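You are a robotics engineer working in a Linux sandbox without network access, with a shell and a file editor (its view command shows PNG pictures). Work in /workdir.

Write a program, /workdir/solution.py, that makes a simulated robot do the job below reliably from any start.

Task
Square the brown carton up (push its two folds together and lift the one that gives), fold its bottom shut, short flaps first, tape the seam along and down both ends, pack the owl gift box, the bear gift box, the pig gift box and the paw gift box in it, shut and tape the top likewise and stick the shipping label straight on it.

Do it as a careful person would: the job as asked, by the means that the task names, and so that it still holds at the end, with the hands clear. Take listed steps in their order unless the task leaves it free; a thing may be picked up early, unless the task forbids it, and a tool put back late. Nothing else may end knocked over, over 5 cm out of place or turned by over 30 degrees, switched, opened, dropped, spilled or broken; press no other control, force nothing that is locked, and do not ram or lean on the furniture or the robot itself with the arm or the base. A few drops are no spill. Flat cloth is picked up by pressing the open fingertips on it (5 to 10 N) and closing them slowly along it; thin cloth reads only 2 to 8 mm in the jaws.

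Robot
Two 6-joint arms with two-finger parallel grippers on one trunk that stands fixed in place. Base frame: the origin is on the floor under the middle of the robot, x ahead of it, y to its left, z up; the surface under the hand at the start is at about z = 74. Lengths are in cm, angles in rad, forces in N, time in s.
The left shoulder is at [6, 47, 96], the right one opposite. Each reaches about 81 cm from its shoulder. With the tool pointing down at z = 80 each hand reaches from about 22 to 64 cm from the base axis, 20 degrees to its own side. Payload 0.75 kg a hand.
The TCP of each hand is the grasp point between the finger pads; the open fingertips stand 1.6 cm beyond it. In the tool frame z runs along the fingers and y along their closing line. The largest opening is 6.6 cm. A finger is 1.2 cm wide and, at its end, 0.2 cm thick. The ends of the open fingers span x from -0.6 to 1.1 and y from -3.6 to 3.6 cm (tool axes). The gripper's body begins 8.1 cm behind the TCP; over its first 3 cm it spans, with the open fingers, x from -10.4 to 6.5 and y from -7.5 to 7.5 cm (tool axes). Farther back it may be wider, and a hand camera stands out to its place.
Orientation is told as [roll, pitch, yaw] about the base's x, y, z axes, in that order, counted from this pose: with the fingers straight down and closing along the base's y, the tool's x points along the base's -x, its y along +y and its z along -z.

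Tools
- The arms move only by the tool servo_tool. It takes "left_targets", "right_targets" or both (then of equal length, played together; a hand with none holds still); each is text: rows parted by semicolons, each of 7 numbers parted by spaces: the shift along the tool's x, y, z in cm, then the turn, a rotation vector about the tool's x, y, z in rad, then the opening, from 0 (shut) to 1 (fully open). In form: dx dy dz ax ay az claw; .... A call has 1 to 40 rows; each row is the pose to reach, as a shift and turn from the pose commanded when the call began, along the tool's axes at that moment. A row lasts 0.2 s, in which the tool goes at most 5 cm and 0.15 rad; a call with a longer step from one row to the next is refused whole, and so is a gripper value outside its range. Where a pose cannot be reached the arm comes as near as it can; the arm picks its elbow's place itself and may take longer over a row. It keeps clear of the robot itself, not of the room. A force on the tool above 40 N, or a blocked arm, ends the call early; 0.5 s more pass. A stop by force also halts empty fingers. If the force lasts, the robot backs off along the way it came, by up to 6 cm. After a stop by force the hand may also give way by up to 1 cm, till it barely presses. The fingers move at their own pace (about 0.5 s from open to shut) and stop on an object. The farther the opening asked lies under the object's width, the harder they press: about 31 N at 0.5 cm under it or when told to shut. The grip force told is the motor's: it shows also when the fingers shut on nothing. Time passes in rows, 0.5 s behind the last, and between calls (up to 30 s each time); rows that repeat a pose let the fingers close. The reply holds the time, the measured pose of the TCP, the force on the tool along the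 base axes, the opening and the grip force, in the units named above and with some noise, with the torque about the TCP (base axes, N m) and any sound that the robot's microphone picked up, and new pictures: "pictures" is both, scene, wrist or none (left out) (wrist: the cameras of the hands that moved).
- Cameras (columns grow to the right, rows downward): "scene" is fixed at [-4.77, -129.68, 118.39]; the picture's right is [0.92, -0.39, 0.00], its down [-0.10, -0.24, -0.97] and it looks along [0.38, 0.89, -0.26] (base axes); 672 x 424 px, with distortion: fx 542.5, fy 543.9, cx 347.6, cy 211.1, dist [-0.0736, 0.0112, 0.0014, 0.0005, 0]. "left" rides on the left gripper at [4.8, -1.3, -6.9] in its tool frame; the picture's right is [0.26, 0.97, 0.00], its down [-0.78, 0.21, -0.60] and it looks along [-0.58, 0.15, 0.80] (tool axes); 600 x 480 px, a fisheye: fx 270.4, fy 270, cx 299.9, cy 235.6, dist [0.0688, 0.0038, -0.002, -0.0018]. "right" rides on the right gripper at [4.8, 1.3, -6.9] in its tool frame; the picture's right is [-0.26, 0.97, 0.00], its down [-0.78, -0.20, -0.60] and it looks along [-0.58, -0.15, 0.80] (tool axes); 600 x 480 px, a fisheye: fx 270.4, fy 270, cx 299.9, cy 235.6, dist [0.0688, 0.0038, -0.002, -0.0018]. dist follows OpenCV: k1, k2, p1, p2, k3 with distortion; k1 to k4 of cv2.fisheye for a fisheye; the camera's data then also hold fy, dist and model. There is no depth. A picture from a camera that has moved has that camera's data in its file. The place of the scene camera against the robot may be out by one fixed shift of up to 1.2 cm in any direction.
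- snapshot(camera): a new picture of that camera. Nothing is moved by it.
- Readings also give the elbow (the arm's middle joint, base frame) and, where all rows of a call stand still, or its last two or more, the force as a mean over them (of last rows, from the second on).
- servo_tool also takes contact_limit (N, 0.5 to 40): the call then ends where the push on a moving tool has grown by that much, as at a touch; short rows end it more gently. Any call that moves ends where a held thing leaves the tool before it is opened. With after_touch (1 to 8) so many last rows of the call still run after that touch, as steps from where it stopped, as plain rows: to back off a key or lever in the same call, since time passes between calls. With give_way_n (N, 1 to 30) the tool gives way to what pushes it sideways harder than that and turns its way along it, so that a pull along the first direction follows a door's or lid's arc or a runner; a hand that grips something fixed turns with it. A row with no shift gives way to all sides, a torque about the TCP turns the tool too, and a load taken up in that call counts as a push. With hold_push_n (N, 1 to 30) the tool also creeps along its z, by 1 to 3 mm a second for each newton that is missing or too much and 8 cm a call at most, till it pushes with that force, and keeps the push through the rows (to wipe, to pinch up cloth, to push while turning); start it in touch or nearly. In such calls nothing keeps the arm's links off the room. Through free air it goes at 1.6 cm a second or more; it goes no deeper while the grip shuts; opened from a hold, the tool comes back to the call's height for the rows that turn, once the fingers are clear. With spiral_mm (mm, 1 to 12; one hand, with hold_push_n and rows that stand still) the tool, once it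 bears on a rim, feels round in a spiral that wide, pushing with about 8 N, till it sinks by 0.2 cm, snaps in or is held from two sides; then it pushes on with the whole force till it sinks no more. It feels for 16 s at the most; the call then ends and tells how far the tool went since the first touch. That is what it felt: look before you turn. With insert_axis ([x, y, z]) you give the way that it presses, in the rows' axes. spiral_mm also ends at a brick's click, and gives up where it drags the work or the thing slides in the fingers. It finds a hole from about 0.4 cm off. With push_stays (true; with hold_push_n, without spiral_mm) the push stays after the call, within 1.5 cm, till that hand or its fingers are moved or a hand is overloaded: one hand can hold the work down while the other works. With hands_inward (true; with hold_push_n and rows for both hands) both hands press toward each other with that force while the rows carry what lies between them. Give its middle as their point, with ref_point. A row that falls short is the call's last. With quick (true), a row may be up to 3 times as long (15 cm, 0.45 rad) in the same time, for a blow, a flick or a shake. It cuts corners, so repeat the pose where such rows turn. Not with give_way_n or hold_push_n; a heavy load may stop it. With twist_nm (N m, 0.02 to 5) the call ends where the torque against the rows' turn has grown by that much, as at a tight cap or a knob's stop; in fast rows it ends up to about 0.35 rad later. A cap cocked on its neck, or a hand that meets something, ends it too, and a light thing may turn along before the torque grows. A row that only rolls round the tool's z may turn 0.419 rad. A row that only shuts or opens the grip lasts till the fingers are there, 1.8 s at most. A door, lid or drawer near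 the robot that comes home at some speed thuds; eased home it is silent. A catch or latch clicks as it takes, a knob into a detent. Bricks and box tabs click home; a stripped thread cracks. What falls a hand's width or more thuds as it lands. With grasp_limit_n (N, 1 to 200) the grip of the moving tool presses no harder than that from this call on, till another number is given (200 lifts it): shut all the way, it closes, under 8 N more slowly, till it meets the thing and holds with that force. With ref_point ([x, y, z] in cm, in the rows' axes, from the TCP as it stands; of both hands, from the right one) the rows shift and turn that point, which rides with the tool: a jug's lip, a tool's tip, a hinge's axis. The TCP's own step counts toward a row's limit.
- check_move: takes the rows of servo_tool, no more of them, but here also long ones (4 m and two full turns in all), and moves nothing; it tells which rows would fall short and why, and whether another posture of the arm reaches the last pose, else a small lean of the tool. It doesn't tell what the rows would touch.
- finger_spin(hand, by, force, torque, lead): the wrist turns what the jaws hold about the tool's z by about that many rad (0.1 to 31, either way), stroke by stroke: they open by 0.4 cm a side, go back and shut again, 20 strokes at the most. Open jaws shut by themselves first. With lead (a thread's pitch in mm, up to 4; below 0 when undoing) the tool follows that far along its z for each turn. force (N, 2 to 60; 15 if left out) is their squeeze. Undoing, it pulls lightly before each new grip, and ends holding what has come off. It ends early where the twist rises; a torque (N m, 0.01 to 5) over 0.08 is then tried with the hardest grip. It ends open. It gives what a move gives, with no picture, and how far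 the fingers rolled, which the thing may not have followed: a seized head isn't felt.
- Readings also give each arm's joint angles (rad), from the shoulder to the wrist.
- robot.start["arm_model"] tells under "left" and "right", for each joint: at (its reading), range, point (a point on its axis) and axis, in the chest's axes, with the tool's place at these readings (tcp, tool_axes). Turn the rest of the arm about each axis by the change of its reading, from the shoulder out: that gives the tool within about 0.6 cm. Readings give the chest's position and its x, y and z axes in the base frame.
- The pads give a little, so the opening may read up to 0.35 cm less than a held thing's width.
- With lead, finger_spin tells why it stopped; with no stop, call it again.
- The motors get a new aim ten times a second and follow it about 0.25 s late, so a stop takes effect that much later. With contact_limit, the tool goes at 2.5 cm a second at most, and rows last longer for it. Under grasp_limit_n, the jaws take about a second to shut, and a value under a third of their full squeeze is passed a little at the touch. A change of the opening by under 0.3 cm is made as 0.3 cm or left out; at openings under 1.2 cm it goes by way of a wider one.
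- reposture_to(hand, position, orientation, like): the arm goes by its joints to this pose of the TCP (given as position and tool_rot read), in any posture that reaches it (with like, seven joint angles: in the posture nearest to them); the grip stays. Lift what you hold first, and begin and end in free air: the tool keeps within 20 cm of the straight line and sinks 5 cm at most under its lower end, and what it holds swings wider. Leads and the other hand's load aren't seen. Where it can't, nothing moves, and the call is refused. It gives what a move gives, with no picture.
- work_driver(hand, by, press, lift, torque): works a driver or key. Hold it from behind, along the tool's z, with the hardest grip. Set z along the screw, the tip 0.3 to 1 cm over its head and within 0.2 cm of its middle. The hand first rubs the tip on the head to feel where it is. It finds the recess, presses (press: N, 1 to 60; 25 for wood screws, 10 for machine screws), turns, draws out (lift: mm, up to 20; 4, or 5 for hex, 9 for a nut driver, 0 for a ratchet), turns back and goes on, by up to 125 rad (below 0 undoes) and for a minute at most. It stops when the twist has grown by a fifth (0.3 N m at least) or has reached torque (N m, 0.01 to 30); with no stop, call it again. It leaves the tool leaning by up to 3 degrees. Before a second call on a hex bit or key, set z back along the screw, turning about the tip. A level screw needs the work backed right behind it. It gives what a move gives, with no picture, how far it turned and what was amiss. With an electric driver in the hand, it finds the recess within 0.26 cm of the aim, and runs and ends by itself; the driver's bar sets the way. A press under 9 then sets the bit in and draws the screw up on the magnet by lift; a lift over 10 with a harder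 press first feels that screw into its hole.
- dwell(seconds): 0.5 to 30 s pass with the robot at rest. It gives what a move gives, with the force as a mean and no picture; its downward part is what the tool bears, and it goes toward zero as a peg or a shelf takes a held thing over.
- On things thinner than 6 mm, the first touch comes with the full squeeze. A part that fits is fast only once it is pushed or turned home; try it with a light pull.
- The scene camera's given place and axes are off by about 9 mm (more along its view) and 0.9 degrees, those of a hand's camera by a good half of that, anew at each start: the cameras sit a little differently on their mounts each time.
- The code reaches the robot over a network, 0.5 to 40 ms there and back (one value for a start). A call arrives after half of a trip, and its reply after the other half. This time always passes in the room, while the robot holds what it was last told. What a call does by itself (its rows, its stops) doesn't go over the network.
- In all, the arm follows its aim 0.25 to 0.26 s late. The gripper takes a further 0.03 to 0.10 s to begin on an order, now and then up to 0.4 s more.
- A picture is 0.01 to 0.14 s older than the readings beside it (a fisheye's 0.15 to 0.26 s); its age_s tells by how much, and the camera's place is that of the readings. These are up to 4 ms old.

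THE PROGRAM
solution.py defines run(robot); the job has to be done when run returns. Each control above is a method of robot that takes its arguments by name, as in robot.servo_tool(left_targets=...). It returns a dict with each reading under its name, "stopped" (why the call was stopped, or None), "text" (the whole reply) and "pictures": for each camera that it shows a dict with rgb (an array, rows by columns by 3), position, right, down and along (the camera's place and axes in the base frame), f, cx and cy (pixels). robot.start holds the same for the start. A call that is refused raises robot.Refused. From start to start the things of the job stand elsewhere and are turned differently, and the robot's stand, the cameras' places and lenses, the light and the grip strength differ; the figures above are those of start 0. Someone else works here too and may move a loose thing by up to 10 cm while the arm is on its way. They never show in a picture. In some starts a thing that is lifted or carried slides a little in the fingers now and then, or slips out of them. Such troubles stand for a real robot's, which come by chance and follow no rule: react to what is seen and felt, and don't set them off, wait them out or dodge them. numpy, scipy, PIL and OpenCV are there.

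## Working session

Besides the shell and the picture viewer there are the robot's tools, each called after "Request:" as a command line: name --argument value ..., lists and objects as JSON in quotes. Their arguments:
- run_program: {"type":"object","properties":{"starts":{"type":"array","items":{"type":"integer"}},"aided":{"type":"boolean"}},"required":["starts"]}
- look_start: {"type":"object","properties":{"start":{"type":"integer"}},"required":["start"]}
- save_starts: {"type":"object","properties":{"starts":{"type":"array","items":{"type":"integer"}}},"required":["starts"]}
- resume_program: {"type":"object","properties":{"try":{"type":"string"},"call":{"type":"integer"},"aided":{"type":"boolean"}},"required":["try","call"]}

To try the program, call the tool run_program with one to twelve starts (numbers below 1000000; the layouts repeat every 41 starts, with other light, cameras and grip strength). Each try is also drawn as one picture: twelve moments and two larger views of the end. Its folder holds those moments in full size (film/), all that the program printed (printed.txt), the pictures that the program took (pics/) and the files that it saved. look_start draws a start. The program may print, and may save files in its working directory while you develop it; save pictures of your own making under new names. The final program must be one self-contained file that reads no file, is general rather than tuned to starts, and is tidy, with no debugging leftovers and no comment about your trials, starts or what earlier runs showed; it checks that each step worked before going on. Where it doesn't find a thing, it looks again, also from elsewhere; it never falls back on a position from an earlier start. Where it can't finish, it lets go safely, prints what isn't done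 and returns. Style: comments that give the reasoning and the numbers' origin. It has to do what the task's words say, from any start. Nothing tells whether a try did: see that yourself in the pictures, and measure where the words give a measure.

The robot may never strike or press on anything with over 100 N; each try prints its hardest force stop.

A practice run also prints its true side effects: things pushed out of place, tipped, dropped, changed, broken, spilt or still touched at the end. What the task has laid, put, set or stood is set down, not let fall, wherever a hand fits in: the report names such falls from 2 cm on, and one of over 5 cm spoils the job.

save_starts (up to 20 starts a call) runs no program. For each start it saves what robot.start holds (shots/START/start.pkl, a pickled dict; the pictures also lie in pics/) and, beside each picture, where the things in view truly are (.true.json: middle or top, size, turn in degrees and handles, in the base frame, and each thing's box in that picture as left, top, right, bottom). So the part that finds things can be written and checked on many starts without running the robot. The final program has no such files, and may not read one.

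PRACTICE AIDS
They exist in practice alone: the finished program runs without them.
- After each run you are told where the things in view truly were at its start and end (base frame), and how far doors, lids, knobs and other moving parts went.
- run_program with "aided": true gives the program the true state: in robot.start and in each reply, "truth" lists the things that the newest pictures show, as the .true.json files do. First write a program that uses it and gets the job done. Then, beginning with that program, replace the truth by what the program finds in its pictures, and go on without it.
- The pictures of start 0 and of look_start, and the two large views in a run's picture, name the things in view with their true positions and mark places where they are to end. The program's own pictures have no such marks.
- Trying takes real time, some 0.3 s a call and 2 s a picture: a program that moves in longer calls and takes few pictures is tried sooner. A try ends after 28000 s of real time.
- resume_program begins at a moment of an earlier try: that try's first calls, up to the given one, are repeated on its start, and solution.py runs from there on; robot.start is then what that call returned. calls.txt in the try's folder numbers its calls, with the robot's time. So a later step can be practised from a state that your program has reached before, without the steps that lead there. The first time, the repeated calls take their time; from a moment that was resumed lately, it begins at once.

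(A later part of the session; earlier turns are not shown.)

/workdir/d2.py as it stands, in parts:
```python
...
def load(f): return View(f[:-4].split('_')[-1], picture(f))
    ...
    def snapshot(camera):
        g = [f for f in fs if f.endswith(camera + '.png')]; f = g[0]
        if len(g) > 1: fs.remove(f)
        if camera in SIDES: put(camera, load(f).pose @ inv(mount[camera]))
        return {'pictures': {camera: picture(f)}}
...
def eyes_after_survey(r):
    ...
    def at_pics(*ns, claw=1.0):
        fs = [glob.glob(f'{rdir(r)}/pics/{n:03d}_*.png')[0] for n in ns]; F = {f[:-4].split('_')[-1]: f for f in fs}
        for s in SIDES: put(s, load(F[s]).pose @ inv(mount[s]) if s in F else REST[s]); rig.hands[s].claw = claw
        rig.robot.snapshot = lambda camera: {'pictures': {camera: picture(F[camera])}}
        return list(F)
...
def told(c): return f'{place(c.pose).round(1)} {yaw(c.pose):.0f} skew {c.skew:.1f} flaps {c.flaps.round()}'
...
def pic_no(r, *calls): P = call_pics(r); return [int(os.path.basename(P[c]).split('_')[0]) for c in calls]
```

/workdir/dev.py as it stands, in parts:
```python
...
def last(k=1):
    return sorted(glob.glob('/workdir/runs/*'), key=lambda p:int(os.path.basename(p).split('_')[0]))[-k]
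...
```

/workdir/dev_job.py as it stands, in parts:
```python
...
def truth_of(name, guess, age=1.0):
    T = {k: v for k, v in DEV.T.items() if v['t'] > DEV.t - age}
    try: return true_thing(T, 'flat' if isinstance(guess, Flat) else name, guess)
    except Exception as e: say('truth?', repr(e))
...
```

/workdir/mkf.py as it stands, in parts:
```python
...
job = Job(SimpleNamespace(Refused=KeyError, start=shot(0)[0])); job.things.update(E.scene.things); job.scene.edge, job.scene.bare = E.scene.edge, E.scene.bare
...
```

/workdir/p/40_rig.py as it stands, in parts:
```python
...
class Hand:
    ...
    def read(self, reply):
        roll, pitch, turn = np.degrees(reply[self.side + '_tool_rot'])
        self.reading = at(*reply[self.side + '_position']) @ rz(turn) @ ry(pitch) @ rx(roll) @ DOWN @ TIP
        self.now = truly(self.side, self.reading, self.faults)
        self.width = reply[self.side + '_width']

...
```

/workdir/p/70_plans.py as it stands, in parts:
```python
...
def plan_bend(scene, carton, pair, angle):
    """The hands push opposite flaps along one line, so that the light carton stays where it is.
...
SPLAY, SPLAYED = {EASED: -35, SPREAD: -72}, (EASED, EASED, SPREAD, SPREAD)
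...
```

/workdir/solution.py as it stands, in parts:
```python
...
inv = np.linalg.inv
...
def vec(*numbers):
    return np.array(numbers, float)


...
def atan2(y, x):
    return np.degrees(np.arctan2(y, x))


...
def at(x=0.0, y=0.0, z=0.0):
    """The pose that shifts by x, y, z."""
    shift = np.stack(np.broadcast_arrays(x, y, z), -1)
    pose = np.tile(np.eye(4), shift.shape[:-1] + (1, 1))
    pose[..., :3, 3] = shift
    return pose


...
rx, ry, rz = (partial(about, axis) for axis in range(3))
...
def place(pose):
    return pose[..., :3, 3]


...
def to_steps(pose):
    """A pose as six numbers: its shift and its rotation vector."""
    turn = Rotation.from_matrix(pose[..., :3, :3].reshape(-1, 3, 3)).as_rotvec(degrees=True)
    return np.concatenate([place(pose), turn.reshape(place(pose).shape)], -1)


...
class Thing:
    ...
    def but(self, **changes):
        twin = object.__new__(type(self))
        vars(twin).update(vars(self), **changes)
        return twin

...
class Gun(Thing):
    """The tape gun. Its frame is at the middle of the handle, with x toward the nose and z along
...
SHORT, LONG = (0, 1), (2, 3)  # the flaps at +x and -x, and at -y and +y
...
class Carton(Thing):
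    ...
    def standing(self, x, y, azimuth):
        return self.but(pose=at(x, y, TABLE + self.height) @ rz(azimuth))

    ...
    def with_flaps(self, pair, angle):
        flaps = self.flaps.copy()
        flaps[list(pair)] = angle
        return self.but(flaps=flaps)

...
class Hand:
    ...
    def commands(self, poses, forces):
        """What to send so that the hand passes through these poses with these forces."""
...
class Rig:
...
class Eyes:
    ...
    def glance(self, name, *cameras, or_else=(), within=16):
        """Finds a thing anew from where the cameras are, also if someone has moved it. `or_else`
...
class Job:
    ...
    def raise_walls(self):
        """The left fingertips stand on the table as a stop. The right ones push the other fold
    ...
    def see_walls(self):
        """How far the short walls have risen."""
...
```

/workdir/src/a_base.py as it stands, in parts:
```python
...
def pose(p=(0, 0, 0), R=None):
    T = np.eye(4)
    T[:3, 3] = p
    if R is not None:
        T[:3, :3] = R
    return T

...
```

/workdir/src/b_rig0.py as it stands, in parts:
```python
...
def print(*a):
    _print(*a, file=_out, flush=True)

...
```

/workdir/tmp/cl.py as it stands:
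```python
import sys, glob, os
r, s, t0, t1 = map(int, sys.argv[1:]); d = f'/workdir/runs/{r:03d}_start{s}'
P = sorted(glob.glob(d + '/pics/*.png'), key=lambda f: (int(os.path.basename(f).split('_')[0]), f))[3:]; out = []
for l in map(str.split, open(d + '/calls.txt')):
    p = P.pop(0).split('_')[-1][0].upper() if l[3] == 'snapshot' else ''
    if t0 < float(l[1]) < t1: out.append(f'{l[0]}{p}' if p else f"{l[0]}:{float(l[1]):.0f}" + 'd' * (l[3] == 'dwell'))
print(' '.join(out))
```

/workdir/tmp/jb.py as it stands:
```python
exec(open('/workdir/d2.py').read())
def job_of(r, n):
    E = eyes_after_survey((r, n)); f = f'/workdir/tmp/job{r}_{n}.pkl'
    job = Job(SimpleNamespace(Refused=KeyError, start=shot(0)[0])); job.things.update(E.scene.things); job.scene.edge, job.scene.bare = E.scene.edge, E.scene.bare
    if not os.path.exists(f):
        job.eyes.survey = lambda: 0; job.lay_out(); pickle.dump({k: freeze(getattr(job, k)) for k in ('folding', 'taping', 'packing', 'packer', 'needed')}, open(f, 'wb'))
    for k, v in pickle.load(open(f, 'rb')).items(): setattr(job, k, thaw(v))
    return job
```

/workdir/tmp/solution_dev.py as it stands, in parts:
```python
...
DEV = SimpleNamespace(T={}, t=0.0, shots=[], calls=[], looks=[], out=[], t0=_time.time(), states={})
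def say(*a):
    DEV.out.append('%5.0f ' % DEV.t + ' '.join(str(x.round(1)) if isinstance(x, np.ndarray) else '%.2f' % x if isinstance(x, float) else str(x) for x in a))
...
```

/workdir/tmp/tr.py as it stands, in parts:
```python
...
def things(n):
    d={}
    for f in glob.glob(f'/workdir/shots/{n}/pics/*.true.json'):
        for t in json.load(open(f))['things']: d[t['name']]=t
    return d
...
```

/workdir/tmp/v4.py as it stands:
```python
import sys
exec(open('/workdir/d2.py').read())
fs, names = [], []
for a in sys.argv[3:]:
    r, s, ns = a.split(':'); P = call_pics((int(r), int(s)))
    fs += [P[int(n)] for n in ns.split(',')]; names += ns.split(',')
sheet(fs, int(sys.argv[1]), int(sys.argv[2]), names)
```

View /workdir/runs/156_start285/film.png

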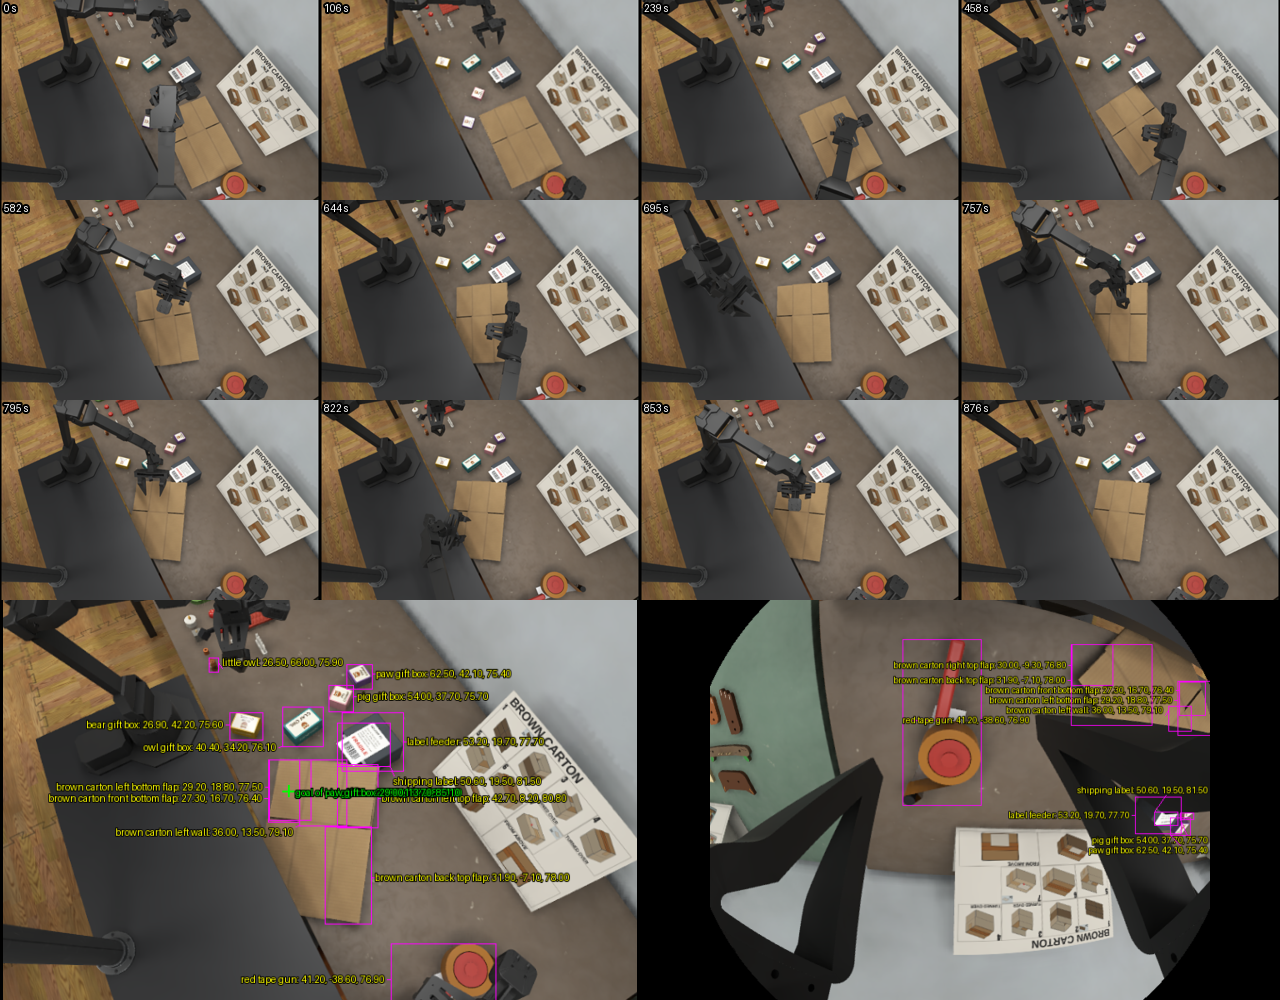

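```bash
cd /workdir && export OMP_NUM_THREADS=1 OPENBLAS_NUM_THREADS=1 && cat > tmp/m3.py <<'E'
import sys
exec(open('/workdir/tmp/jb.py').read())
for n in map(int, sys.argv[1:]):
    j = job_of(156, n); print(n, 'fold', told(j.folding), 'tape', told(j.taping), 'pack', told(j.packing), j.packer, [h.faults.round(1) for h in eyes_after_survey((156, n)).rig.hands.values()], flush=True)
E
(python3 tmp/m3.py 285 279 > tmp/m3a.txt 2>&1 &) ; (python3 tmp/m3.py 280 248 > tmp/m3b.txt 2>&1 &) ; cat add_sq.py; python3 tmp/cl.py 156 279 640 1130; echo; python3 tmp/cl.py 156 280 700 1100; sed -n '/^# ---- Taping/,/^def plan_hold/p' p/70_plans.py | grep -v '^$' | sed -n 1,200p | grep -n -A28 "def gun_at"
```

```text
_send1 = Rig.send
def send_sq(self, commands, **limits):
    f = sys._getframe(); names = []
    while f: names.append(f.f_code.co_name); f = f.f_back
    if names[1] != 'move' or names[2] not in ('raise_walls', 'squeeze_along'): return _send1(self, commands, **limits)
    n = len(next(iter(commands.values()))); k = int(np.ceil(n / np.ceil(n / 9)))
    for a in range(0, n, k):
        try: _send1(self, {s: c[a:a + k] for s, c in commands.items()}, **limits)
        finally:
            r = self.robot.snapshot(camera='scene'); t = r['truth']; T = {x['name']: x for x in (t['things'] if isinstance(t, dict) else t)}; w = T.get('brown carton right wall')
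            if w:
                p, c = vec(*w['pivot']), vec(*w['centre']); ax = vec(*w['axis']); p = p + ax * (ax @ (c - p)); d = (c - p) / norm(c - p); fold = p + 16.2 * d; e = place(self.right.now) - fold
                say(' wall %.0f slope %.0f' % (w['now'], atan2(d[2], -d[1])), 'crease', p, 'yaw %.0f' % atan2(-ax[1], -ax[0]), 'tip-fold (out, up, along)', vec(e @ d, e @ np.cross(ax, d), e @ ax), 'miss', self.right.miss, 'F', -vec(*r['right_wrist_force']).round() if 'right_wrist_force' in r else '', 'L', self.left.miss)
            else: say(' miss', self.right.miss, 'L', self.left.miss)
    return False
import sys
Rig.send = send_sq
def attempt1(self, title, step):
    try: step(); return True
    except self.troubles as t: print(t); return False
Job.attempt = attempt1
262:649 263:660d 264:663 265:672 266:674 267:675d 268L 269S 270:693 271:696 272:697d 273L 274R 275S 276:709 277:734d 278:738 279:741 280:743 281:744d 282L 283S 284:747 285:748d 286L 287S 288:765 289:769 290:770d 291R 292S 293:778 294:779 295:782 296:784 297:786 298:790 299:794 300:795d 301L 302S 303:811 304:813 305:814d 306L 307R 308S 309:830 310:850d 311:854 312:856 313:861 314:862d 315L 316S 317:871 318:874 319:875d 320R 321S 322:883 323:884d 324R 325S 326:888 327:889 328:891 329:895 330:896d 331L 332S 333:901 334:906 335:906 336:907d 337L 338S 339:912d 340R 341S 342:921 343:922d 344R 345S 346:926 347:933 348:938 349:939d 350L 351:942 352:947 353:949 354:952 355:953 356:962 357:969 358:971 359:972 360:973 361:975 362:978 363:982 364:986 365:994 366:995d 367R 368S 369:1003 370:1006 371:1007 372:1010 373:1014 374:1015d 375R 376S 377R 378:1024 379:1026 380:1027d 381L 382S 383L 384:1033d 385:1036 386:1037d 387L 388S 389:1063 390:1068 391:1069d 392R 393S 394:1077 395:1078 396:1086 397:1087 398:1089 399:1090d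 400R 401S 402:1096 403:1097d 404R 405S 406:1106 407:1106 408:1114 409:1115 410:1116d 411R 412S 413:1124 414:1125d 415R 416S 417:1128 418:1130d 419R 420S

287:700 288:701d 289L 290R 291S 292:708 293:729d 294:733 295:736 296:737 297:738d 298L 299S 300:744 301:748 302:749d 303R 304S 305:757 306:758d 307R 308S 309:759 310:760d 311R 312S 313:764 314:766 315:767 316:771 317:772d 318L 319S 320:774 321:778 322:779 323:780d 324L 325S 326:781d 327R 328S 329:790 330:791d 331R 332S 333:795 334:801 335:807 336:809d 337:815 338:824 339:828 340:829d 341R 342S 343:838 344:840 345:842 346:844 347:852 348:856 349:857d 350L 351S 352:870 353:874 354:875d 355R 356S 357:879 358:880 359:888 360:889 361:890d 362R 363S 364:896 365:897d 366R 367S 368:906 369:907 370:908d 371R 372S 373:910 374:911d 375R 376S 377:914 378:916 379:917 380:921 381:922d 382L 383S 384:924 385:928 386:929 387:930d 388L 389S 390:932d 391R 392S 393:940 394:941d 395R 396S 397:945 398:952 399:957 400:959d 401:965 402:974 403:979 404:980d 405R 406S 407:988 408:992 409:994 410:996 411:1004 412:1008 413:1009d 414L 415S 416:1021 417:1026 418:1027d 419R 420S 421:1032 422:1033 423:1041 424:1042 425:1043d 426R 427S 428:1049 429:1050d 430R 431S 432:1059 433:1060 434:1061d 435R 436S 437:1062 438:1064d 439R 440S 441:1067 442:1068 443:1070 444:1074 445:1075d 446L 447S 448:1077 449:1081 450:1082 451:1083d 452L 453S 454:1084d 455R 456S 457:1093 458:1094d 459R 460S 461:1098
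9:def gun_at(x, z, tilt):
10-    """The gun in the carton's frame, with its roller at x and z and its handle `tilt` ahead. It is
11-    aimed beside the seam by what the arm gives sideways under the push."""
12-    return at(x, -0.3, z) @ ry(90 + tilt) @ rx(-90) @ at(*-Gun.ROLLER)
13-def within_reach(guns, grip):
14-    """The hand's poses for these of the gun. Where the arm would be up to 5 cm too short, the gun
15-    is leaned about its roller toward the shoulder."""
16-    rollers, wrists = place(guns @ at(*Gun.ROLLER)), place(guns @ grip @ inv(WRIST_TO_TIP))
17-    axes, span = np.cross(wrists - rollers, SHOULDER[RIGHT] - rollers), norm(wrists - SHOULDER[RIGHT])
18-    leans = axes * np.degrees(np.clip(span + 0.5 - REACH, 0, 5) * span / norm(axes) ** 2)[:, None]
19-    return from_steps(np.c_[rollers, leans]) @ at(*-rollers.T) @ guns @ grip
20-def plan_take_gun(scene, gun):
21-    """The wrist's end stop may be in the way; a grip a little askew just turns the gun."""
22-    o = options(askew=(0, -4, 4, -8, 8, -12, 12), hang=GUN_HANG - vec(0, 7, 14))
23-    paths = gun.pose @ at(4.85, 0, vec(13, 5, 0)) @ rz(o.askew) @ at(-4.85) @ gun_grip(o.hang)
24-    scene = scene.without('gun')
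25-    scene.bare = np.maximum(scene.bare, 3)  # there is no other grip, whatever lies near
26-    return scene.best(RIGHT, paths, 0.8, scene.blocks(), o,
27-                      (o.askew / 10) ** 2 + ((o.hang - GUN_HANG) / 12) ** 2, enough=1)
28-def plan_put_gun(home, first_grip, grip):
29-    """Nose first; then the handle is lowered, and swivels back in the fingers. The gun is turned a
30-    little if the wrist would come too near straight on that way. Returns its pose and the hand's."""
31-    turns, share, nose = np.arange(-12, 13, 2), np.linspace(1, 0, 7), at(24.3, 0, -Gun.HEIGHT)
32-    swivel = max(to_steps(first_grip @ inv(grip))[4], 0)
33-    spots = home.pose @ at(4.85) @ rz(turns) @ at(-4.85)
34-    paths = spots[:, None] @ nose @ ry(share * swivel) @ inv(nose) @ blend(first_grip, grip, share)
35-    paths = chain(at(z=5) @ paths[:, :1], paths)
36-    best = np.argmin(shortfall(joint_room(*posture(RIGHT, paths)).min(1), 1.5) + (turns / 12) ** 2)
37-    return spots[best], paths[best]
```

```bash
cd /workdir && python3 tmp/v4.py 4 480 156:279:337,345,350,377,383,387 156:280:324,332,341,342,350,351; grep -n "^TAPE_START" -B14 -A22 p/70_plans.py
```

```text
384-            + 20 * (o.rolling != wanted) + np.abs(o.lean) / 30 + (o.tilt / 12) ** 2 - o.x / 5)
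385-    cost = cost[:, 0] + 10 * np.maximum(np.minimum(gaps[:, :1], 0) - gaps, 0).max((1, 2))
386-    frames = chain(track[:, :1], track, track[:, -1:])
387-    head = [part._replace(pose=frames @ part.pose) for part in Gun.parts[1:]]
388-    return scene.best(RIGHT, paths, 0.9, scene.blocks() + head, o, cost, enough=1.5)
389-
390-
391-# The roller's way: x, z, the gun's tilt, and the push along x and z. The roller's radius is 1.25,
392-# and the gun gives by 0.5 in the fingers. Tape sticks under about 4 N and takes as much to unwind.
393-# The roller goes wide of both corners, because it would catch in the step between the flaps and
394-# the wall; the tape is drawn taut over them. It comes down 2.5 cm inside the edge, not to be
395-# pressed off it, and stops short of the middle of the walls, where the other seam's tape ends.
396-# On the far wall the gun gives more, which takes 2 N off the push.
397-ON_WALL, ON_TOP, TAPE_DOWN = LENGTH + BOARD + 0.75, BOARD / 2 + 0.75, -3.9
398:TAPE_START = vec((-15, -1, -30, 0, 0), (-ON_WALL - 2, TAPE_DOWN, -40, 0, 0),
399-                 (-ON_WALL - 0.5, TAPE_DOWN, -40, 1, 0), (-ON_WALL, TAPE_DOWN, -40, 5.5, 0))
400-TAPE_UP = vec((-ON_WALL, -2.8, -38, 5.5, 4), (-ON_WALL, 0.2, -33, 5.5, 5), (-12.3, 1.5, -29, 3, 5),
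401-              (-11.3, 2.2, -24, 2, 3), (-9.4, 1.6, -15, 2, -1), (-8.8, ON_TOP, -8, 2, -12),
402-              (-3, ON_TOP, 0, 2, -13))
403-TAPE_ON = vec((5, ON_TOP, 15, 2, -13), (10, ON_TOP, 35, 2, -12), (12, ON_TOP, 40, 1, -9),
404-              (13, 1.4, 43, 0, -4), (14.3, 0.9, 47, 0, 0), (14.3, -1.7, 52, 0, 0),
405-              (ON_WALL, -1.7, 57, -7.5, 0), (ON_WALL, TAPE_DOWN, 62, -7.5, -1))
406-TAPE_CUT = vec(*[(ON_WALL, TAPE_DOWN, tilt, -4, 0) for tilt in (48, 40, 32, 24)])
407-TAPE_OFF = vec((17, TAPE_DOWN, 35, 0, 0), (16, 5, 10, 0, 0))
408-
409-
410-def plan_hold(scene, carton):
411-    """The left hand's two holds: open, with a finger on each long flap and its camera looking
412-    along the seam; and, once the tape holds the flaps, shut and beside the gun's way."""
413-    shut = carton.with_flaps(range(4), 90)
414-    blocks = scene.blocks('carton', 'gun') + worked_on(shut.blocks(), 5)
415-    o = options(azimuth=(150, 160, 170, 180), lean=(28, 35, 42, 48))
416-    paths = carton.pose @ at(6, 0, vec(10, 0.3)) @ pointing(o.azimuth, o.lean)
417-    both = scene.best(LEFT, paths, 1, blocks, o, ((o.azimuth - 170) / 25) ** 2 + ((o.lean - 35) / 15) ** 2)
418-    o = options(azimuth=(95, 110, 125, 140), lean=(40, 47), x=(1, 3))
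419-    paths = carton.pose @ at(o.x, -5.8, vec(5, 0.4)) @ pointing(o.azimuth, o.lean)
420-    return both, scene.best(LEFT, paths, 0, blocks, o, ((o.azimuth - 110) / 25) ** 2 + o.x / 5 - o.lean / 50 + 1)
```

View /workdir/tmp/a.png

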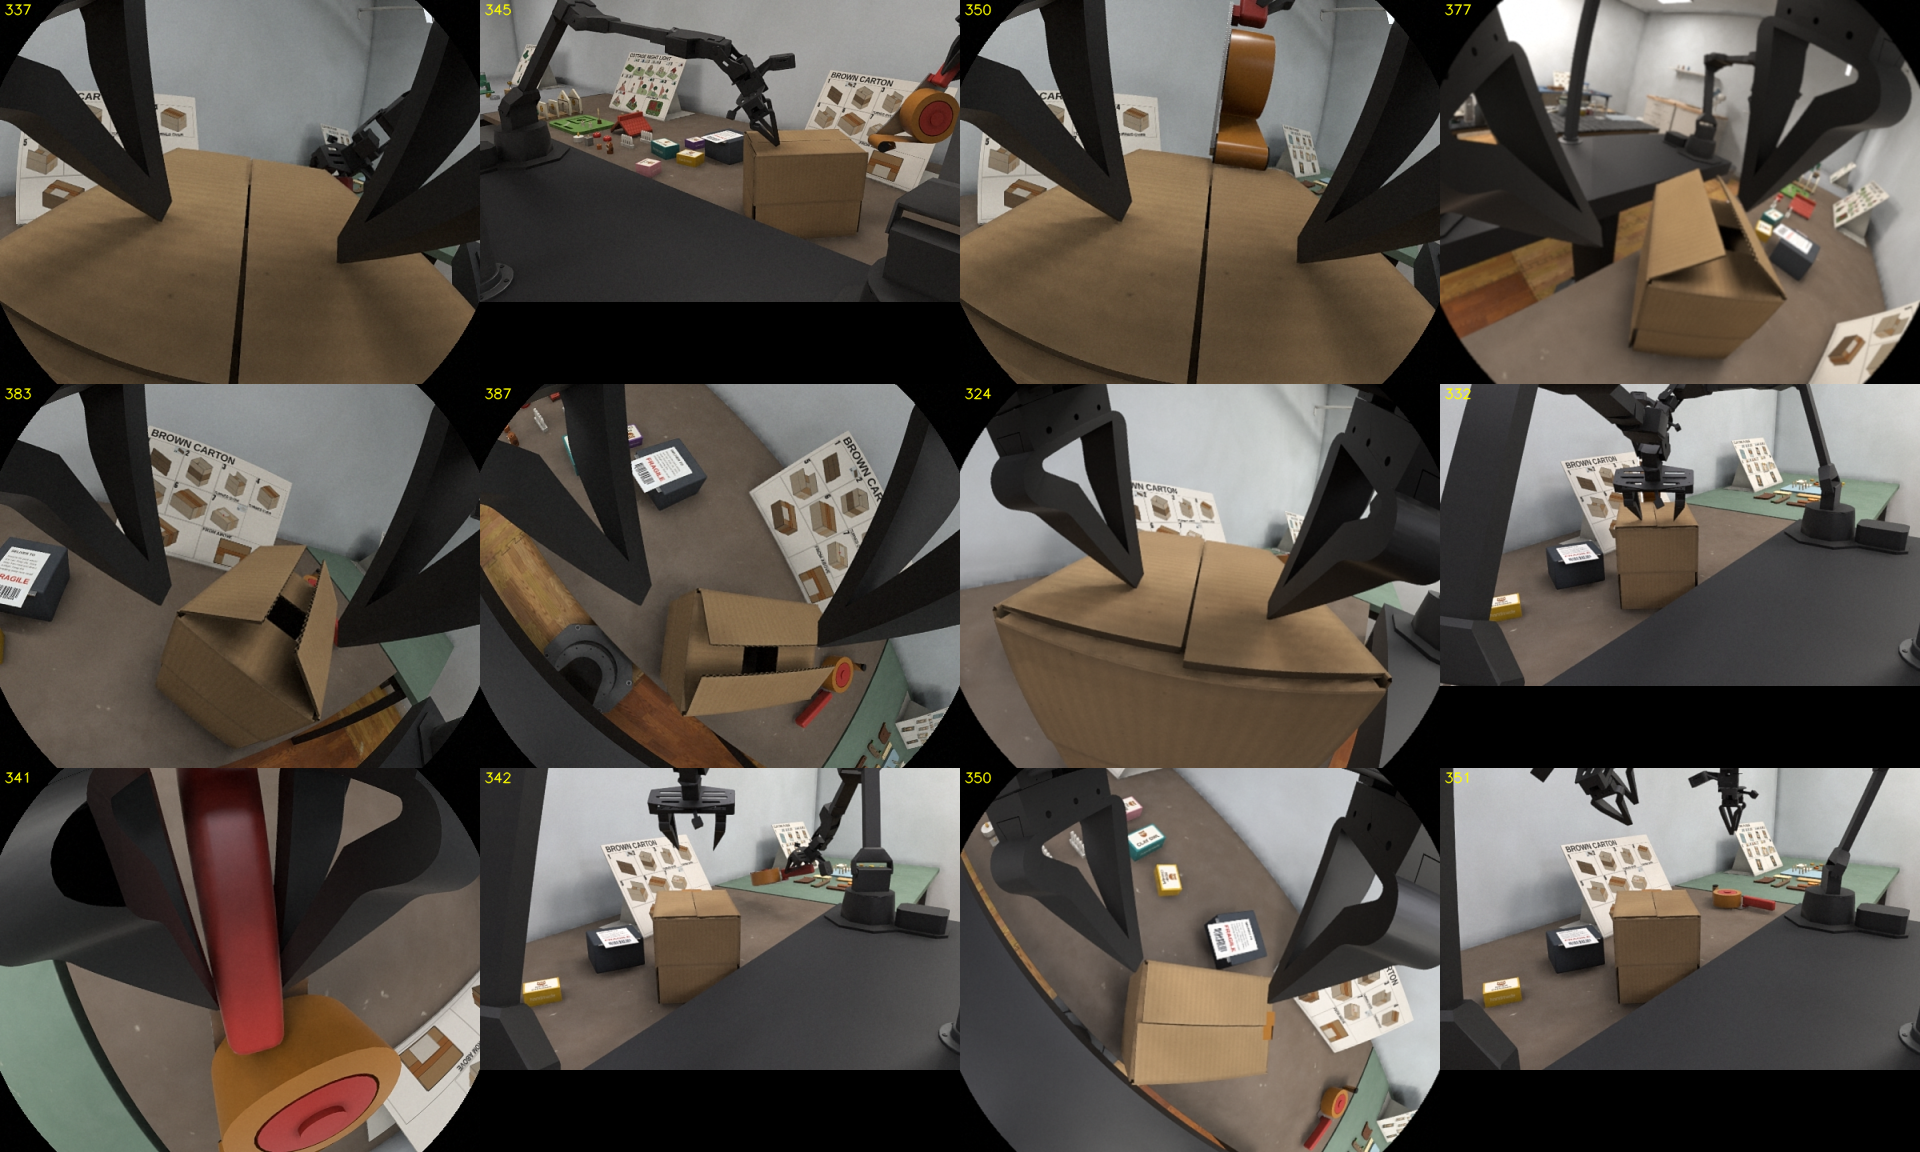

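```bash
cd /workdir && cat tmp/m3a.txt tmp/m3b.txt; cat mkf.py; ls *.py | tr '\n' ' '; grep -n "roll\|gun" dev*.py | cut -c1-260 | head -20; sed -n 1,59p p/40_rig.py
```

```text
"""mkf.py RUN START CALL STEP LAST 'carton expr' [add]: dev build that resumes a final run"""
exec(open('/workdir/d2.py').read())
import zlib, py_compile
r, n, call, first, last = map(int, sys.argv[1:6]); E = eyes_after_survey((r, n)); f = f'/workdir/tmp/job{r}_{n}.pkl'
job = Job(SimpleNamespace(Refused=KeyError, start=shot(0)[0])); job.things.update(E.scene.things); job.scene.edge, job.scene.bare = E.scene.edge, E.scene.bare
if not os.path.exists(f):
    job.eyes.survey = lambda: 0; job.lay_out(); pickle.dump({k: freeze(getattr(job, k)) for k in ('folding', 'taping', 'packing', 'packer', 'needed')}, open(f, 'wb'))
J = pickle.load(open(f, 'rb')); folding, taping, packing = (thaw(J[k]) for k in ('folding', 'taping', 'packing')); T = job.things
for g in GIFT_SIZES: del T[g]
C = lambda spot, *f, fl=False: Carton(None, f, fl).put_at(spot)
T['carton'] = eval(sys.argv[6]); print('folding', told(folding), 'taping', told(taping), 'packing', told(packing))
S = dict(call=call, t=0, things={k: freeze(v) for k, v in T.items()}, map=(job.scene.edge, job.scene.bare), eyes=(E.mounts, E.casts), job=J, hands={s: dict(faults=h.faults) for s, h in E.rig.hands.items()})
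s = ''.join(open(f).read() for f in sorted(glob.glob('/workdir/p/[1-8]*.py')) + ['truth.py', 'dev_log.py', 'dev_job.py'] + sys.argv[7:])
s += f"""
RESUME = {zlib.compress(pickle.dumps(S))!r}
FIRST, LAST, RESCUE, QUIET = {first}, {last}, 0, 0
_restore = restore
def restore(job, S):
    _restore(job, S)
    for h in job.rig.hands.values(): h.read(job.rig.robot.start); h.halt()
"""
open('/workdir/solution.py', 'w').write(s); py_compile.compile('/workdir/solution.py', doraise=True)
add_b1.py add_b2.py add_drag.py add_log3.py add_n.py add_once.py add_r.py add_rw.py add_sq.py add_tape.py add_trace.py d2.py dev.py dev_job.py dev_log.py dry.py dry_more.py ed.py final_106.py final_108.py final_116.py final_121.py final_128.py final_133.py final_143.py final_156.py mk.py mkf.py peek.py peek2.py peek3.py probe.py solution.py truth.py dev_job.py:45:    if name == 'gun' or not QUIET or not near(g, grip, .5, 4) or max(DEV.merits) < .7:
dev_job.py:46:        say('#%d grip' % (len(DEV.looks) - 1), name, max(DEV.merits), to_steps(inv(g) @ grip), *(('roller err', place(th.pose @ at(*Gun.ROLLER)) - place(tr.pose @ at(*Gun.ROLLER))) if tr and name == 'gun' else ()))
# ==== Driving the arms ============================================================================
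# The joints are springs with friction. Each is sent further than it is meant to go: by what its
# friction holds back, by what it sags, and by what a wanted push or a load bends it. The figures
# come from comparing commands with readings, in free air and pressing on the table.

FRICTION = vec(0.2, 0.63, 0.4, 0.3, 0.3, 0.3)
SAG = vec(0, 0.23, 0.11, 0, 0, 0)
STIFFNESS = vec(6000, 24000, 22000, 7800, 3700, 1040)  # N cm for each radian
JAW = 6.6
REST = {side: at(30, -38 * MIRROR[side], 106) @ pointing(20 * MIRROR[side], 0) for side in SIDES}

# A waypoint with the force that the hand is to exert there.
Push = namedtuple('Push', 'pose force')
# What a hand carries, in the hand's frame; `contact` is the point with which it pushes.
Load = namedtuple('Load', 'bulk grip weight balance contact', defaults=[NOTHING, None, 0.0, 0 * Z, 0 * Z])


class Hand:
    """One hand: where it is meant to be (`aim`), was sent (`sent`) and is (`now`)."""

    def __init__(self, side, reply):
        self.side, self.load, self.faults = side, Load(), np.zeros(9)
        self.read(reply)
        self.claw = min(self.width / JAW, 1.0)
        self.halt()

    def read(self, reply):
        roll, pitch, turn = np.degrees(reply[self.side + '_tool_rot'])
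        self.reading = at(*reply[self.side + '_position']) @ rz(turn) @ ry(pitch) @ rx(roll) @ DOWN @ TIP
        self.now = truly(self.side, self.reading, self.faults)
        self.width = reply[self.side + '_width']

    def correct(self, faults):
        self.faults = self.faults + faults
        now = truly(self.side, self.reading, self.faults)
        self.aim, self.now = now @ inv(self.now) @ self.aim, now

    def halt(self):
        self.aim, self.sent = self.now, self.reading
        self.force, self.drag = 0 * Z, SAG / FRICTION

    @property
    def miss(self):
        return place((self.now - self.aim) @ at(*self.load.contact))

    def hold(self, thing, grip):
        self.load = Load(moved(inv(grip), thing.bulk), grip, thing.WEIGHT,
                         *apply(inv(grip), [thing.BALANCE, thing.CONTACT]))

    def trim(self, share):
        """Rows count from the robot's last command, which is never told. A hand that rests off
        its aim in free air shows that this lies elsewhere than thought."""
        self.sent = self.sent @ blend(at(), inv(self.aim) @ self.now, share)

    def bulk(self):
        return arm_bulk(self.side, posture(self.side, self.now)[0], self.claw, self.load.bulk)

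    def commands(self, poses, forces):
        """What to send so that the hand passes through these poses with these forces."""
```

```bash
cd /workdir && cat add_tape.py | head -30; grep -n "def truth_of" -A14 *.py | cut -c1-220 | head -24; grep -n "def say" -A5 dev_log.py | cut -c1-200; python3 tmp/cl.py 156 248 900 1090; sleep 45; cat tmp/m3?.txt
```

```text
_send0 = Rig.send
def gun_told(G, F):
    g = inv(F) @ G; R = g[:3, :3]
    return np.r_[place(g @ at(*Gun.ROLLER))], np.r_[atan2(-R[0, 0], -R[2, 0]), np.degrees(np.arcsin(R[2, 2])), np.degrees(np.arcsin(R[0, 2]))].round().astype(int)
def gun_truth(rig):
    rig.robot.snapshot(camera='scene'); C = rig.scene.things['carton']; G = rig.right.now @ inv(rig.right.load.grip)
    if not truth_of('gun', Gun(G), .3): rig.robot.snapshot(camera='right')
    return C, truth_of('carton', C) or C, G, truth_of('gun', Gun(G), .3)
def send_traced(self, commands, **limits):
    f = sys._getframe(); names = []
    while f: names.append(f.f_code.co_name); f = f.f_back
    if names[1:3] != ['move', 'roll']: return _send0(self, commands, **limits)
    n = len(commands[LEFT]); k = int(np.ceil(n / np.ceil(n / 14))); out = []
    for a in range(0, n, k):
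        try: _send0(self, {s: c[a:a + k] for s, c in commands.items()}, **limits)
        finally:
            C, tr, G, tg = gun_truth(self)
            if tg: out += [gun_told(tg.pose, tr.pose)[0], 'b%.1f' % gun_told(G, C.pose)[0][1]]
    say(' ROLL', *out, 'C', to_steps(inv(C.pose) @ tr.pose)[[0, 1, 5]])
    return False
import sys
Rig.send = send_traced
_aside = Eyes.roller_aside
def aside(self, gun):
    DEV.merits = []; r = _aside(self, gun); m = DEV.merits[-1]; record(self, 'aside', 'gun', [LEFT], gun, DEV.tried[-1], carton=freeze(self.scene.things['carton']))
    C, tr, G, tg = gun_truth(self.rig); DEV.looks[-1].update(y=tg and gun_told(tg.pose, tr.pose)[0][1])
    say('#%d ASIDE' % (len(DEV.looks) - 1), r, 'merit', m, 'true', DEV.looks[-1]['y']); return r
Eyes.roller_aside = aside
dev_job.py:13:def truth_of(name, guess, age=1.0):
dev_job.py-14-    T = {k: v for k, v in DEV.T.items() if v['t'] > DEV.t - age}
dev_job.py-15-    try: return true_thing(T, 'flat' if isinstance(guess, Flat) else name, guess)
dev_job.py-16-    except Exception as e: say('truth?', repr(e))
dev_job.py-17-def off(th, tr):
dev_job.py-18-    if tr is None: return '(no truth) at', np.r_[place(th.pose), yaw(th.pose)]
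dev_job.py-19-    per = 90 if isinstance(th, Gift) and th.half[0] == th.half[1] else th.PERIOD
dev_job.py-20-    r = ['err', np.r_[place(th.pose) - place(tr.pose), wrap(yaw(th.pose) - yaw(tr.pose), per)]]
dev_job.py-21-    if isinstance(th, Carton): r += [np.r_[th.skew - tr.skew, th.flaps - tr.flaps].round().astype(int), 'true', np.r_[place(tr.pose), yaw(tr.pose)], np.r_[tr.skew, tr.flaps].round().astype(int)]
dev_job.py-22-    return r
dev_job.py-23-_view, _tried, _glance, _grip_on, _survey, _approach, _grip, _press = Eyes.view, Eyes.tried, Eyes.glance, Eyes.grip_on, Eyes.survey, Job.reach, Rig.grip, Rig.press
dev_job.py-24-def view(self, camera):
dev_job.py-25-    v = _view(self, camera); v.arms = np.vstack([h.bulk() for h in self.rig.hands.values()]); v.crc = zlib.crc32(np.ascontiguousarray(v.rgb).tobytes()); DEV.views = getattr(DEV, 'views', [])[-5:] + [v]; ret
dev_job.py-26-def tried(self, *a, **k):
dev_job.py-27-    g = _tried(self, *a, **k); DEV.merits = getattr(DEV, 'merits', []) + [g.merit]; DEV.tried = (getattr(DEV, 'tried', []) + [g.thing])[-len(DEV.merits):]; return g
7:def say(*a):
8-    DEV.out.append('%5.0f ' % DEV.t + ' '.join(str(x.round(1)) if isinstance(x, np.ndarray) else '%.2f' % x if isinstance(x, float) else str(x) for x in a))
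9-def note(reply):
10-    DEV.t = reply.get('t', DEV.t)
11-    t = reply.get('truth') or []
12-    DEV.T = {**DEV.T, **{x['name']: dict(x, t=DEV.t) for x in (t['things'] if isinstance(t, dict) else t)}}
405:902 406:903d 407L 408S 409L 410:906 411:911 412:912d 413L 414R 415S 416:917 417:917 418:919 419:928 420:934 421:935 422:938 423:943 424:951 425:956 426:958 427:960 428:961d 429L 430S 431:964 432:965 433:968 434:970 435:972 436:974 437:979 438:980 439:982d 440L 441S 442:983 443:984d 444L 445S 446:987d 447:991 448:992 449:993d 450L 451S 452:995 453:996d 454L 455S 456:999d 457:1002 458:1004 459:1005d 460L 461S 462:1006 463:1007d 464L 465S 466:1010d 467:1013 468:1016 469:1017d 470L 471S 472:1020 473:1022d 474L 475S 476:1024d 477:1028 478:1029 479:1030d 480L 481S 482:1034 483:1035d 484L 485S 486:1038d 487:1041 488:1043 489:1044d 490L 491S 492:1046 493:1047d 494L 495S 496:1050d 497:1053 498:1058 499:1059d 500L 501S 502:1062 503:1063d 504L 505S 506:1066d 507:1069 508:1071 509:1072d 510L 511S 512:1075 513:1076d 514L 515S 516:1079d 517:1082 518:1087
```

```bash
cd /workdir && cat > add_tr2.py <<'E'

import sys
def gun_told(G, F):
    g = inv(F) @ G; R = g[:3, :3]
    return np.r_[place(g @ at(*Gun.ROLLER))], np.r_[atan2(-R[0, 0], -R[2, 0]), np.degrees(np.arcsin(R[2, 2])), np.degrees(np.arcsin(R[0, 2]))].round().astype(int)
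def gun_truth(rig):
    rig.robot.snapshot(camera='scene'); C = rig.scene.things['carton']; G = rig.right.now @ inv(rig.right.load.grip)
    if not truth_of('gun', Gun(G), .3): rig.robot.snapshot(camera='right')
    return C, truth_of('carton', C) or C, G, truth_of('gun', Gun(G), .3)
_send0, _take0 = Rig.send, Rig.take
def take(self, reply): DEV.last = reply; return _take0(self, reply)
Rig.take = take
def send_traced(self, commands, **limits):
    f = sys._getframe(); names = []
    while f: names.append(f.f_code.co_name); f = f.f_back
    n = len(next(iter(commands.values())))
    if names[1:3] == ['move', 'roll']:
        k = int(np.ceil(n / np.ceil(n / 14)))
        for a in range(0, n, k):
            try: _send0(self, {s: c[a:a + k] for s, c in commands.items()}, **limits)
            finally:
                C, tr, G, tg = gun_truth(self)
                if tg: say(' R true', *gun_told(tg.pose, tr.pose), 'bel', *gun_told(G, C.pose), 'C', to_steps(inv(C.pose) @ tr.pose)[[0, 1, 2, 5]], 'grip', DEV.last['right_finger_force'])
        return False
    if names[1] == 'move' and names[2] in ('raise_walls', 'touch_table') and LEFT in commands:
        k = n if limits or len(commands) == 1 else 2; r = False
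        for a in range(0, n, k):
            try: r = _send0(self, {s: c[a:a + k] for s, c in commands.items()}, **limits)
            finally: say(' L', names[2], a, place(self.left.now) * 10, 'sent-read mm', 10 * (place(self.left.sent) - place(self.left.reading)), 'F', vec(*DEV.last['left_wrist_force']), 'q', np.degrees(DEV.last['left_joint angles']).round().astype(int))
        return r
    return _send0(self, commands, **limits)
Rig.send = send_traced
_aside = Eyes.roller_aside
def aside(self, gun):
    DEV.merits = []; r = _aside(self, gun); say('ASIDE', r, 'merit', *DEV.merits); return r
Eyes.roller_aside = aside
def attempt1(self, title, step):
    try: step(); return True
    except self.troubles as t: print(t); return False
Job.attempt = attempt1
def _sq(self):
    self.see_walls(); self.raise_walls()
Job.square_up = _sq
E
cat > multi.py <<'E'
"""multi.py name:t ... -> solution.py that picks tmp/sol_name.py by the start's time"""
import sys
S = {float(a.split(':')[1]): open(f"/workdir/tmp/sol_{a.split(':')[0]}.py").read() for a in sys.argv[1:]}
open('/workdir/solution.py', 'w').write(f"""S = {S!r}
def run(robot):
    g = {{'__name__': 'sol'}}; exec(compile(S[min(S, key=lambda t: abs(t - robot.start['t']))], 'sol.py', 'exec'), g); g['run'](robot)
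""")
E
for i in $(seq 40); do [ $(cat tmp/m3?.txt | wc -l) -ge 3 ] && [ -f tmp/job156_279.pkl ] && break; sleep 5; done; cat tmp/m3?.txt
```

```text
285 fold [ 36.  -10.   92.1] 143 skew 0.0 flaps [0. 0. 0. 0.] tape [ 36.  -10.   92.1] 143 skew 0.0 flaps [0. 0. 0. 0.] pack [32.   4.  84.3] 95 skew 0.0 flaps [-20. -20. -45. -45.] left [array([ 1.3,  0.2,  0. , -3.9,  0.3,  1.9, -0. , -0.1,  0.1]), array([-0.8, -0.4,  0.4,  3. ,  1.4, -0.9,  0.2, -0.2,  0. ])]
279 fold [40.  -4.  92.1] 120 skew 0.0 flaps [0. 0. 0. 0.] tape [ 38.  -14.   92.1] 135 skew 0.0 flaps [0. 0. 0. 0.] pack [38.   8.  84.3] 95 skew 0.0 flaps [-20. -20. -45. -45.] left [array([ 0.5,  0.4, -0.6, -0.7,  0.9,  2.5,  0.5,  0.6, -0.1]), array([-0.8, -0.7,  0.7,  0.8, -0.1,  2.7, -0.3,  1. , -0.3])]
280 fold [34.  -8.  92.1] 105 skew 0.0 flaps [0. 0. 0. 0.] tape [ 36.  -14.   92.1] 135 skew 0.0 flaps [0. 0. 0. 0.] pack [34.   8.  84.3] 95 skew 0.0 flaps [-20. -20. -45. -45.] left [array([ 0.8,  0.6, -0.1, -2.1,  0.2, -1. ,  0.3,  0.1,  0.2]), array([ 1.2,  1.2, -1.4, -4.7,  2.9, -1.3,  0.3, -0.1, -0. ])]
248 fold [42.  -4.  92.1] 105 skew 0.0 flaps [0. 0. 0. 0.] tape [ 40.  -14.   92.1] 135 skew 0.0 flaps [0. 0. 0. 0.] pack [40.   8.  84.3] 95 skew 0.0 flaps [-20. -20. -45. -45.] left [array([ 0.7,  0.8, -0.2, -1.7, -1.8,  2. , -0.3, -0. ,  0.4]), array([-0.4, -0. ,  0.5,  0.9,  0.9,  0.5,  0.2, -0.1,  0.4])]
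```

```bash
cd /workdir && export OMP_NUM_THREADS=1 OPENBLAS_NUM_THREADS=1 && python3 mkf.py 156 285 139 3 3 'Flat(at(33,6,TABLE)@rz(-10))' add_tr2.py >/dev/null && cp solution.py tmp/sol_a.py && python3 mkf.py 156 279 316 7 7 'C(taping,90,90,53,53)' add_tr2.py >/dev/null && cp solution.py tmp/sol_b.py && python3 mkf.py 156 280 299 7 7 'C(taping,90,90,53,53)' add_tr2.py > /dev/null && cp solution.py tmp/sol_c.py && python3 multi.py a:290 b:862 c:738 && cat > tmp/m4.py <<'E'
exec(open('/workdir/tmp/jb.py').read())
r = (156, 248); E = eyes_after_survey(r); job = job_of(*r); T = E.scene.things
for g, p in dict(owl=(62.2, 20.4, -80), bear=(62.2, 35.7, -160), pig=(56.3, 27.9, 109), paw=(44, 32, -150)).items(): T[g] = T[g].but(pose=at(*p[:2], T[g].pose[2, 3]) @ rz(p[2]))
T['carton'] = job.packing.with_flaps(range(4), 0)
for calls in ((440, 441), (444, 445), (450, 451), (454, 455), (460, 461)):
    ok = E.glance('carton', *E.at_pics(*pic_no(r, *calls))); c = T['carton']
    print(calls, ok, told(c), *map(tell, plan_bend(E.scene, c, LONG, SPLAY[SPLAYED[2]])), flush=True)
for x in (38, 39, 40, 41):
    c = job.packing.with_flaps(range(4), 0).standing(x, 8, 95); print(x, *map(tell, plan_bend(E.scene, c, LONG, SPLAY[SPLAYED[2]])), flush=True)
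E
(python3 tmp/m4.py > tmp/m4.txt 2>&1 &); grep -n "def choose_packing_spot" -B42 -A26 p/70_plans.py
```

```text
562-
563-
564-def upright_at(carton, flaps):
565-    return Carton(None, flaps, floored=True).put_at(carton)
566-
567-
568-def choose_taping_spot(scene):
569-    """The gun gets round both ends only if the seam runs from the far right to the near left."""
570-    def plans(carton):
571-        yield from taping_plans(scene, upright_at(carton, SPLAYED))
572-        shut = carton.with_flaps(range(4), 90)
573-        x, y, _ = place(carton.pose)
574-        yield plan_turn_over(scene, shut, upright_at(carton, SPLAYED).standing(x, y + 6, 105))
575-        yield plan_steady(scene, shut)
576-        yield from taping_plans(scene, carton)
577-        for end in (carton.with_flaps(LONG, EASED), upright_at(carton, SPLAYED)):
578-            yield from plan_bend(scene, end.with_flaps(SHORT, 90), LONG, LONG_FOLD)
579-
580-    spots = carton_spots(scene, Carton(None), range(32, 49, 2), range(-26, -3, 2), (127, 135, 143, 151), 7.5)
581-    return cheapest([(cost + (norm(place(spot.pose) - SHOULDER[RIGHT]) / 4 - 11.3) ** 2 / 4, spot)
582-                     for cost, spot in spots], plans)
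583-
584-
585-def choose_folding_spot(scene, taping):
586-    """For the short flaps the left hand points straight down, so the taping spot may be too far."""
587-    def plans(carton):
588-        for end in (carton.with_flaps(LONG, EASED), upright_at(carton, SPLAYED)):
589-            yield from plan_bend(scene, end, SHORT, SHORT_FOLD)
590-            if carton is not taping:
591-                yield plan_slide(scene, end.with_flaps(SHORT, 90), end.put_at(taping))
592-        yield from plan_bend(scene, carton, SHORT, 90)
593-        yield from plan_bend(scene, carton.with_flaps(SHORT, 58), LONG, SPLAY[EASED])
594-
595-    nearby = spots_near(scene, taping, range(-8, 5, 2), range(0, 15, 2), (0, -15, -30), 3)
596-    return cheapest([(0, taping), *nearby], plans)
597-
598-
599-def packing_plans(scene, carton, side):
600-    for name in ('paw', 'pig', 'owl', 'bear'):
601-        yield plan_pack(scene, carton, name, side, pointing(0, PACKING_LEAN) @ PAD)
602-
603-
604:def choose_packing_spot(scene, taping, side=LEFT):
605-    """Near enough to the left arm, and where the right one can set the carton down and fetch it."""
606-    def plans(carton):
607-        yield from packing_plans(scene, carton, side)
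608-        yield plan_turn_over(scene, taping.with_flaps(range(4), 90), carton)
609-        yield plan_slide(scene, carton.with_flaps(range(4), 0), carton, LEFT)
610-        yield plan_slide(scene, carton, upright_at(taping, SPLAYED))
611-        for pair in (LONG, SHORT):
612-            yield from plan_bend(scene, carton.with_flaps(pair, 0), pair, SPLAY[SPLAYED[pair[0]]])
613-
614-    return cheapest(carton_spots(scene, upright_at(taping, SPLAYED), range(28, 47, 2), range(-18, 13, 2),
615-                                 (85, 95, 105, 115, 125, 135), 5.5), plans)
616-
617-
618-def choose_squaring_spot(scene, carton, folding):
619-    """Where the carton lies, or else the nearest place with room for both hands at its folds. The
620-    further it has risen, the less readily it is moved."""
621-    def plans(spot):
622-        yield from plan_square(scene, *flattened(spot))
623-        yield plan_stand(scene, raised(Flat(flattened(spot)[0].pose @ at(0, 2)), 90), folding)
624-        yield from itertools.chain(*plan_drag(scene, carton, spot))
625-
626-    spots, (flat, risen) = [(0, carton)], flattened(carton)
627-    for x, y, turn in lattice(range(-15, 10, 3), range(-12, 19, 3), range(-36, 37, 12)):
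628-        pose = at(x, y) @ flat.pose @ Flat.MIDDLE @ rz(turn) @ inv(Flat.MIDDLE)
629-        ends = apply(pose @ Flat.MIDDLE, [(0, -LENGTH - WIDTH - 3, 0), (0, LENGTH + WIDTH + 3, 0)])
630-        if scene.inside_edge(ends).min() > 7:
```

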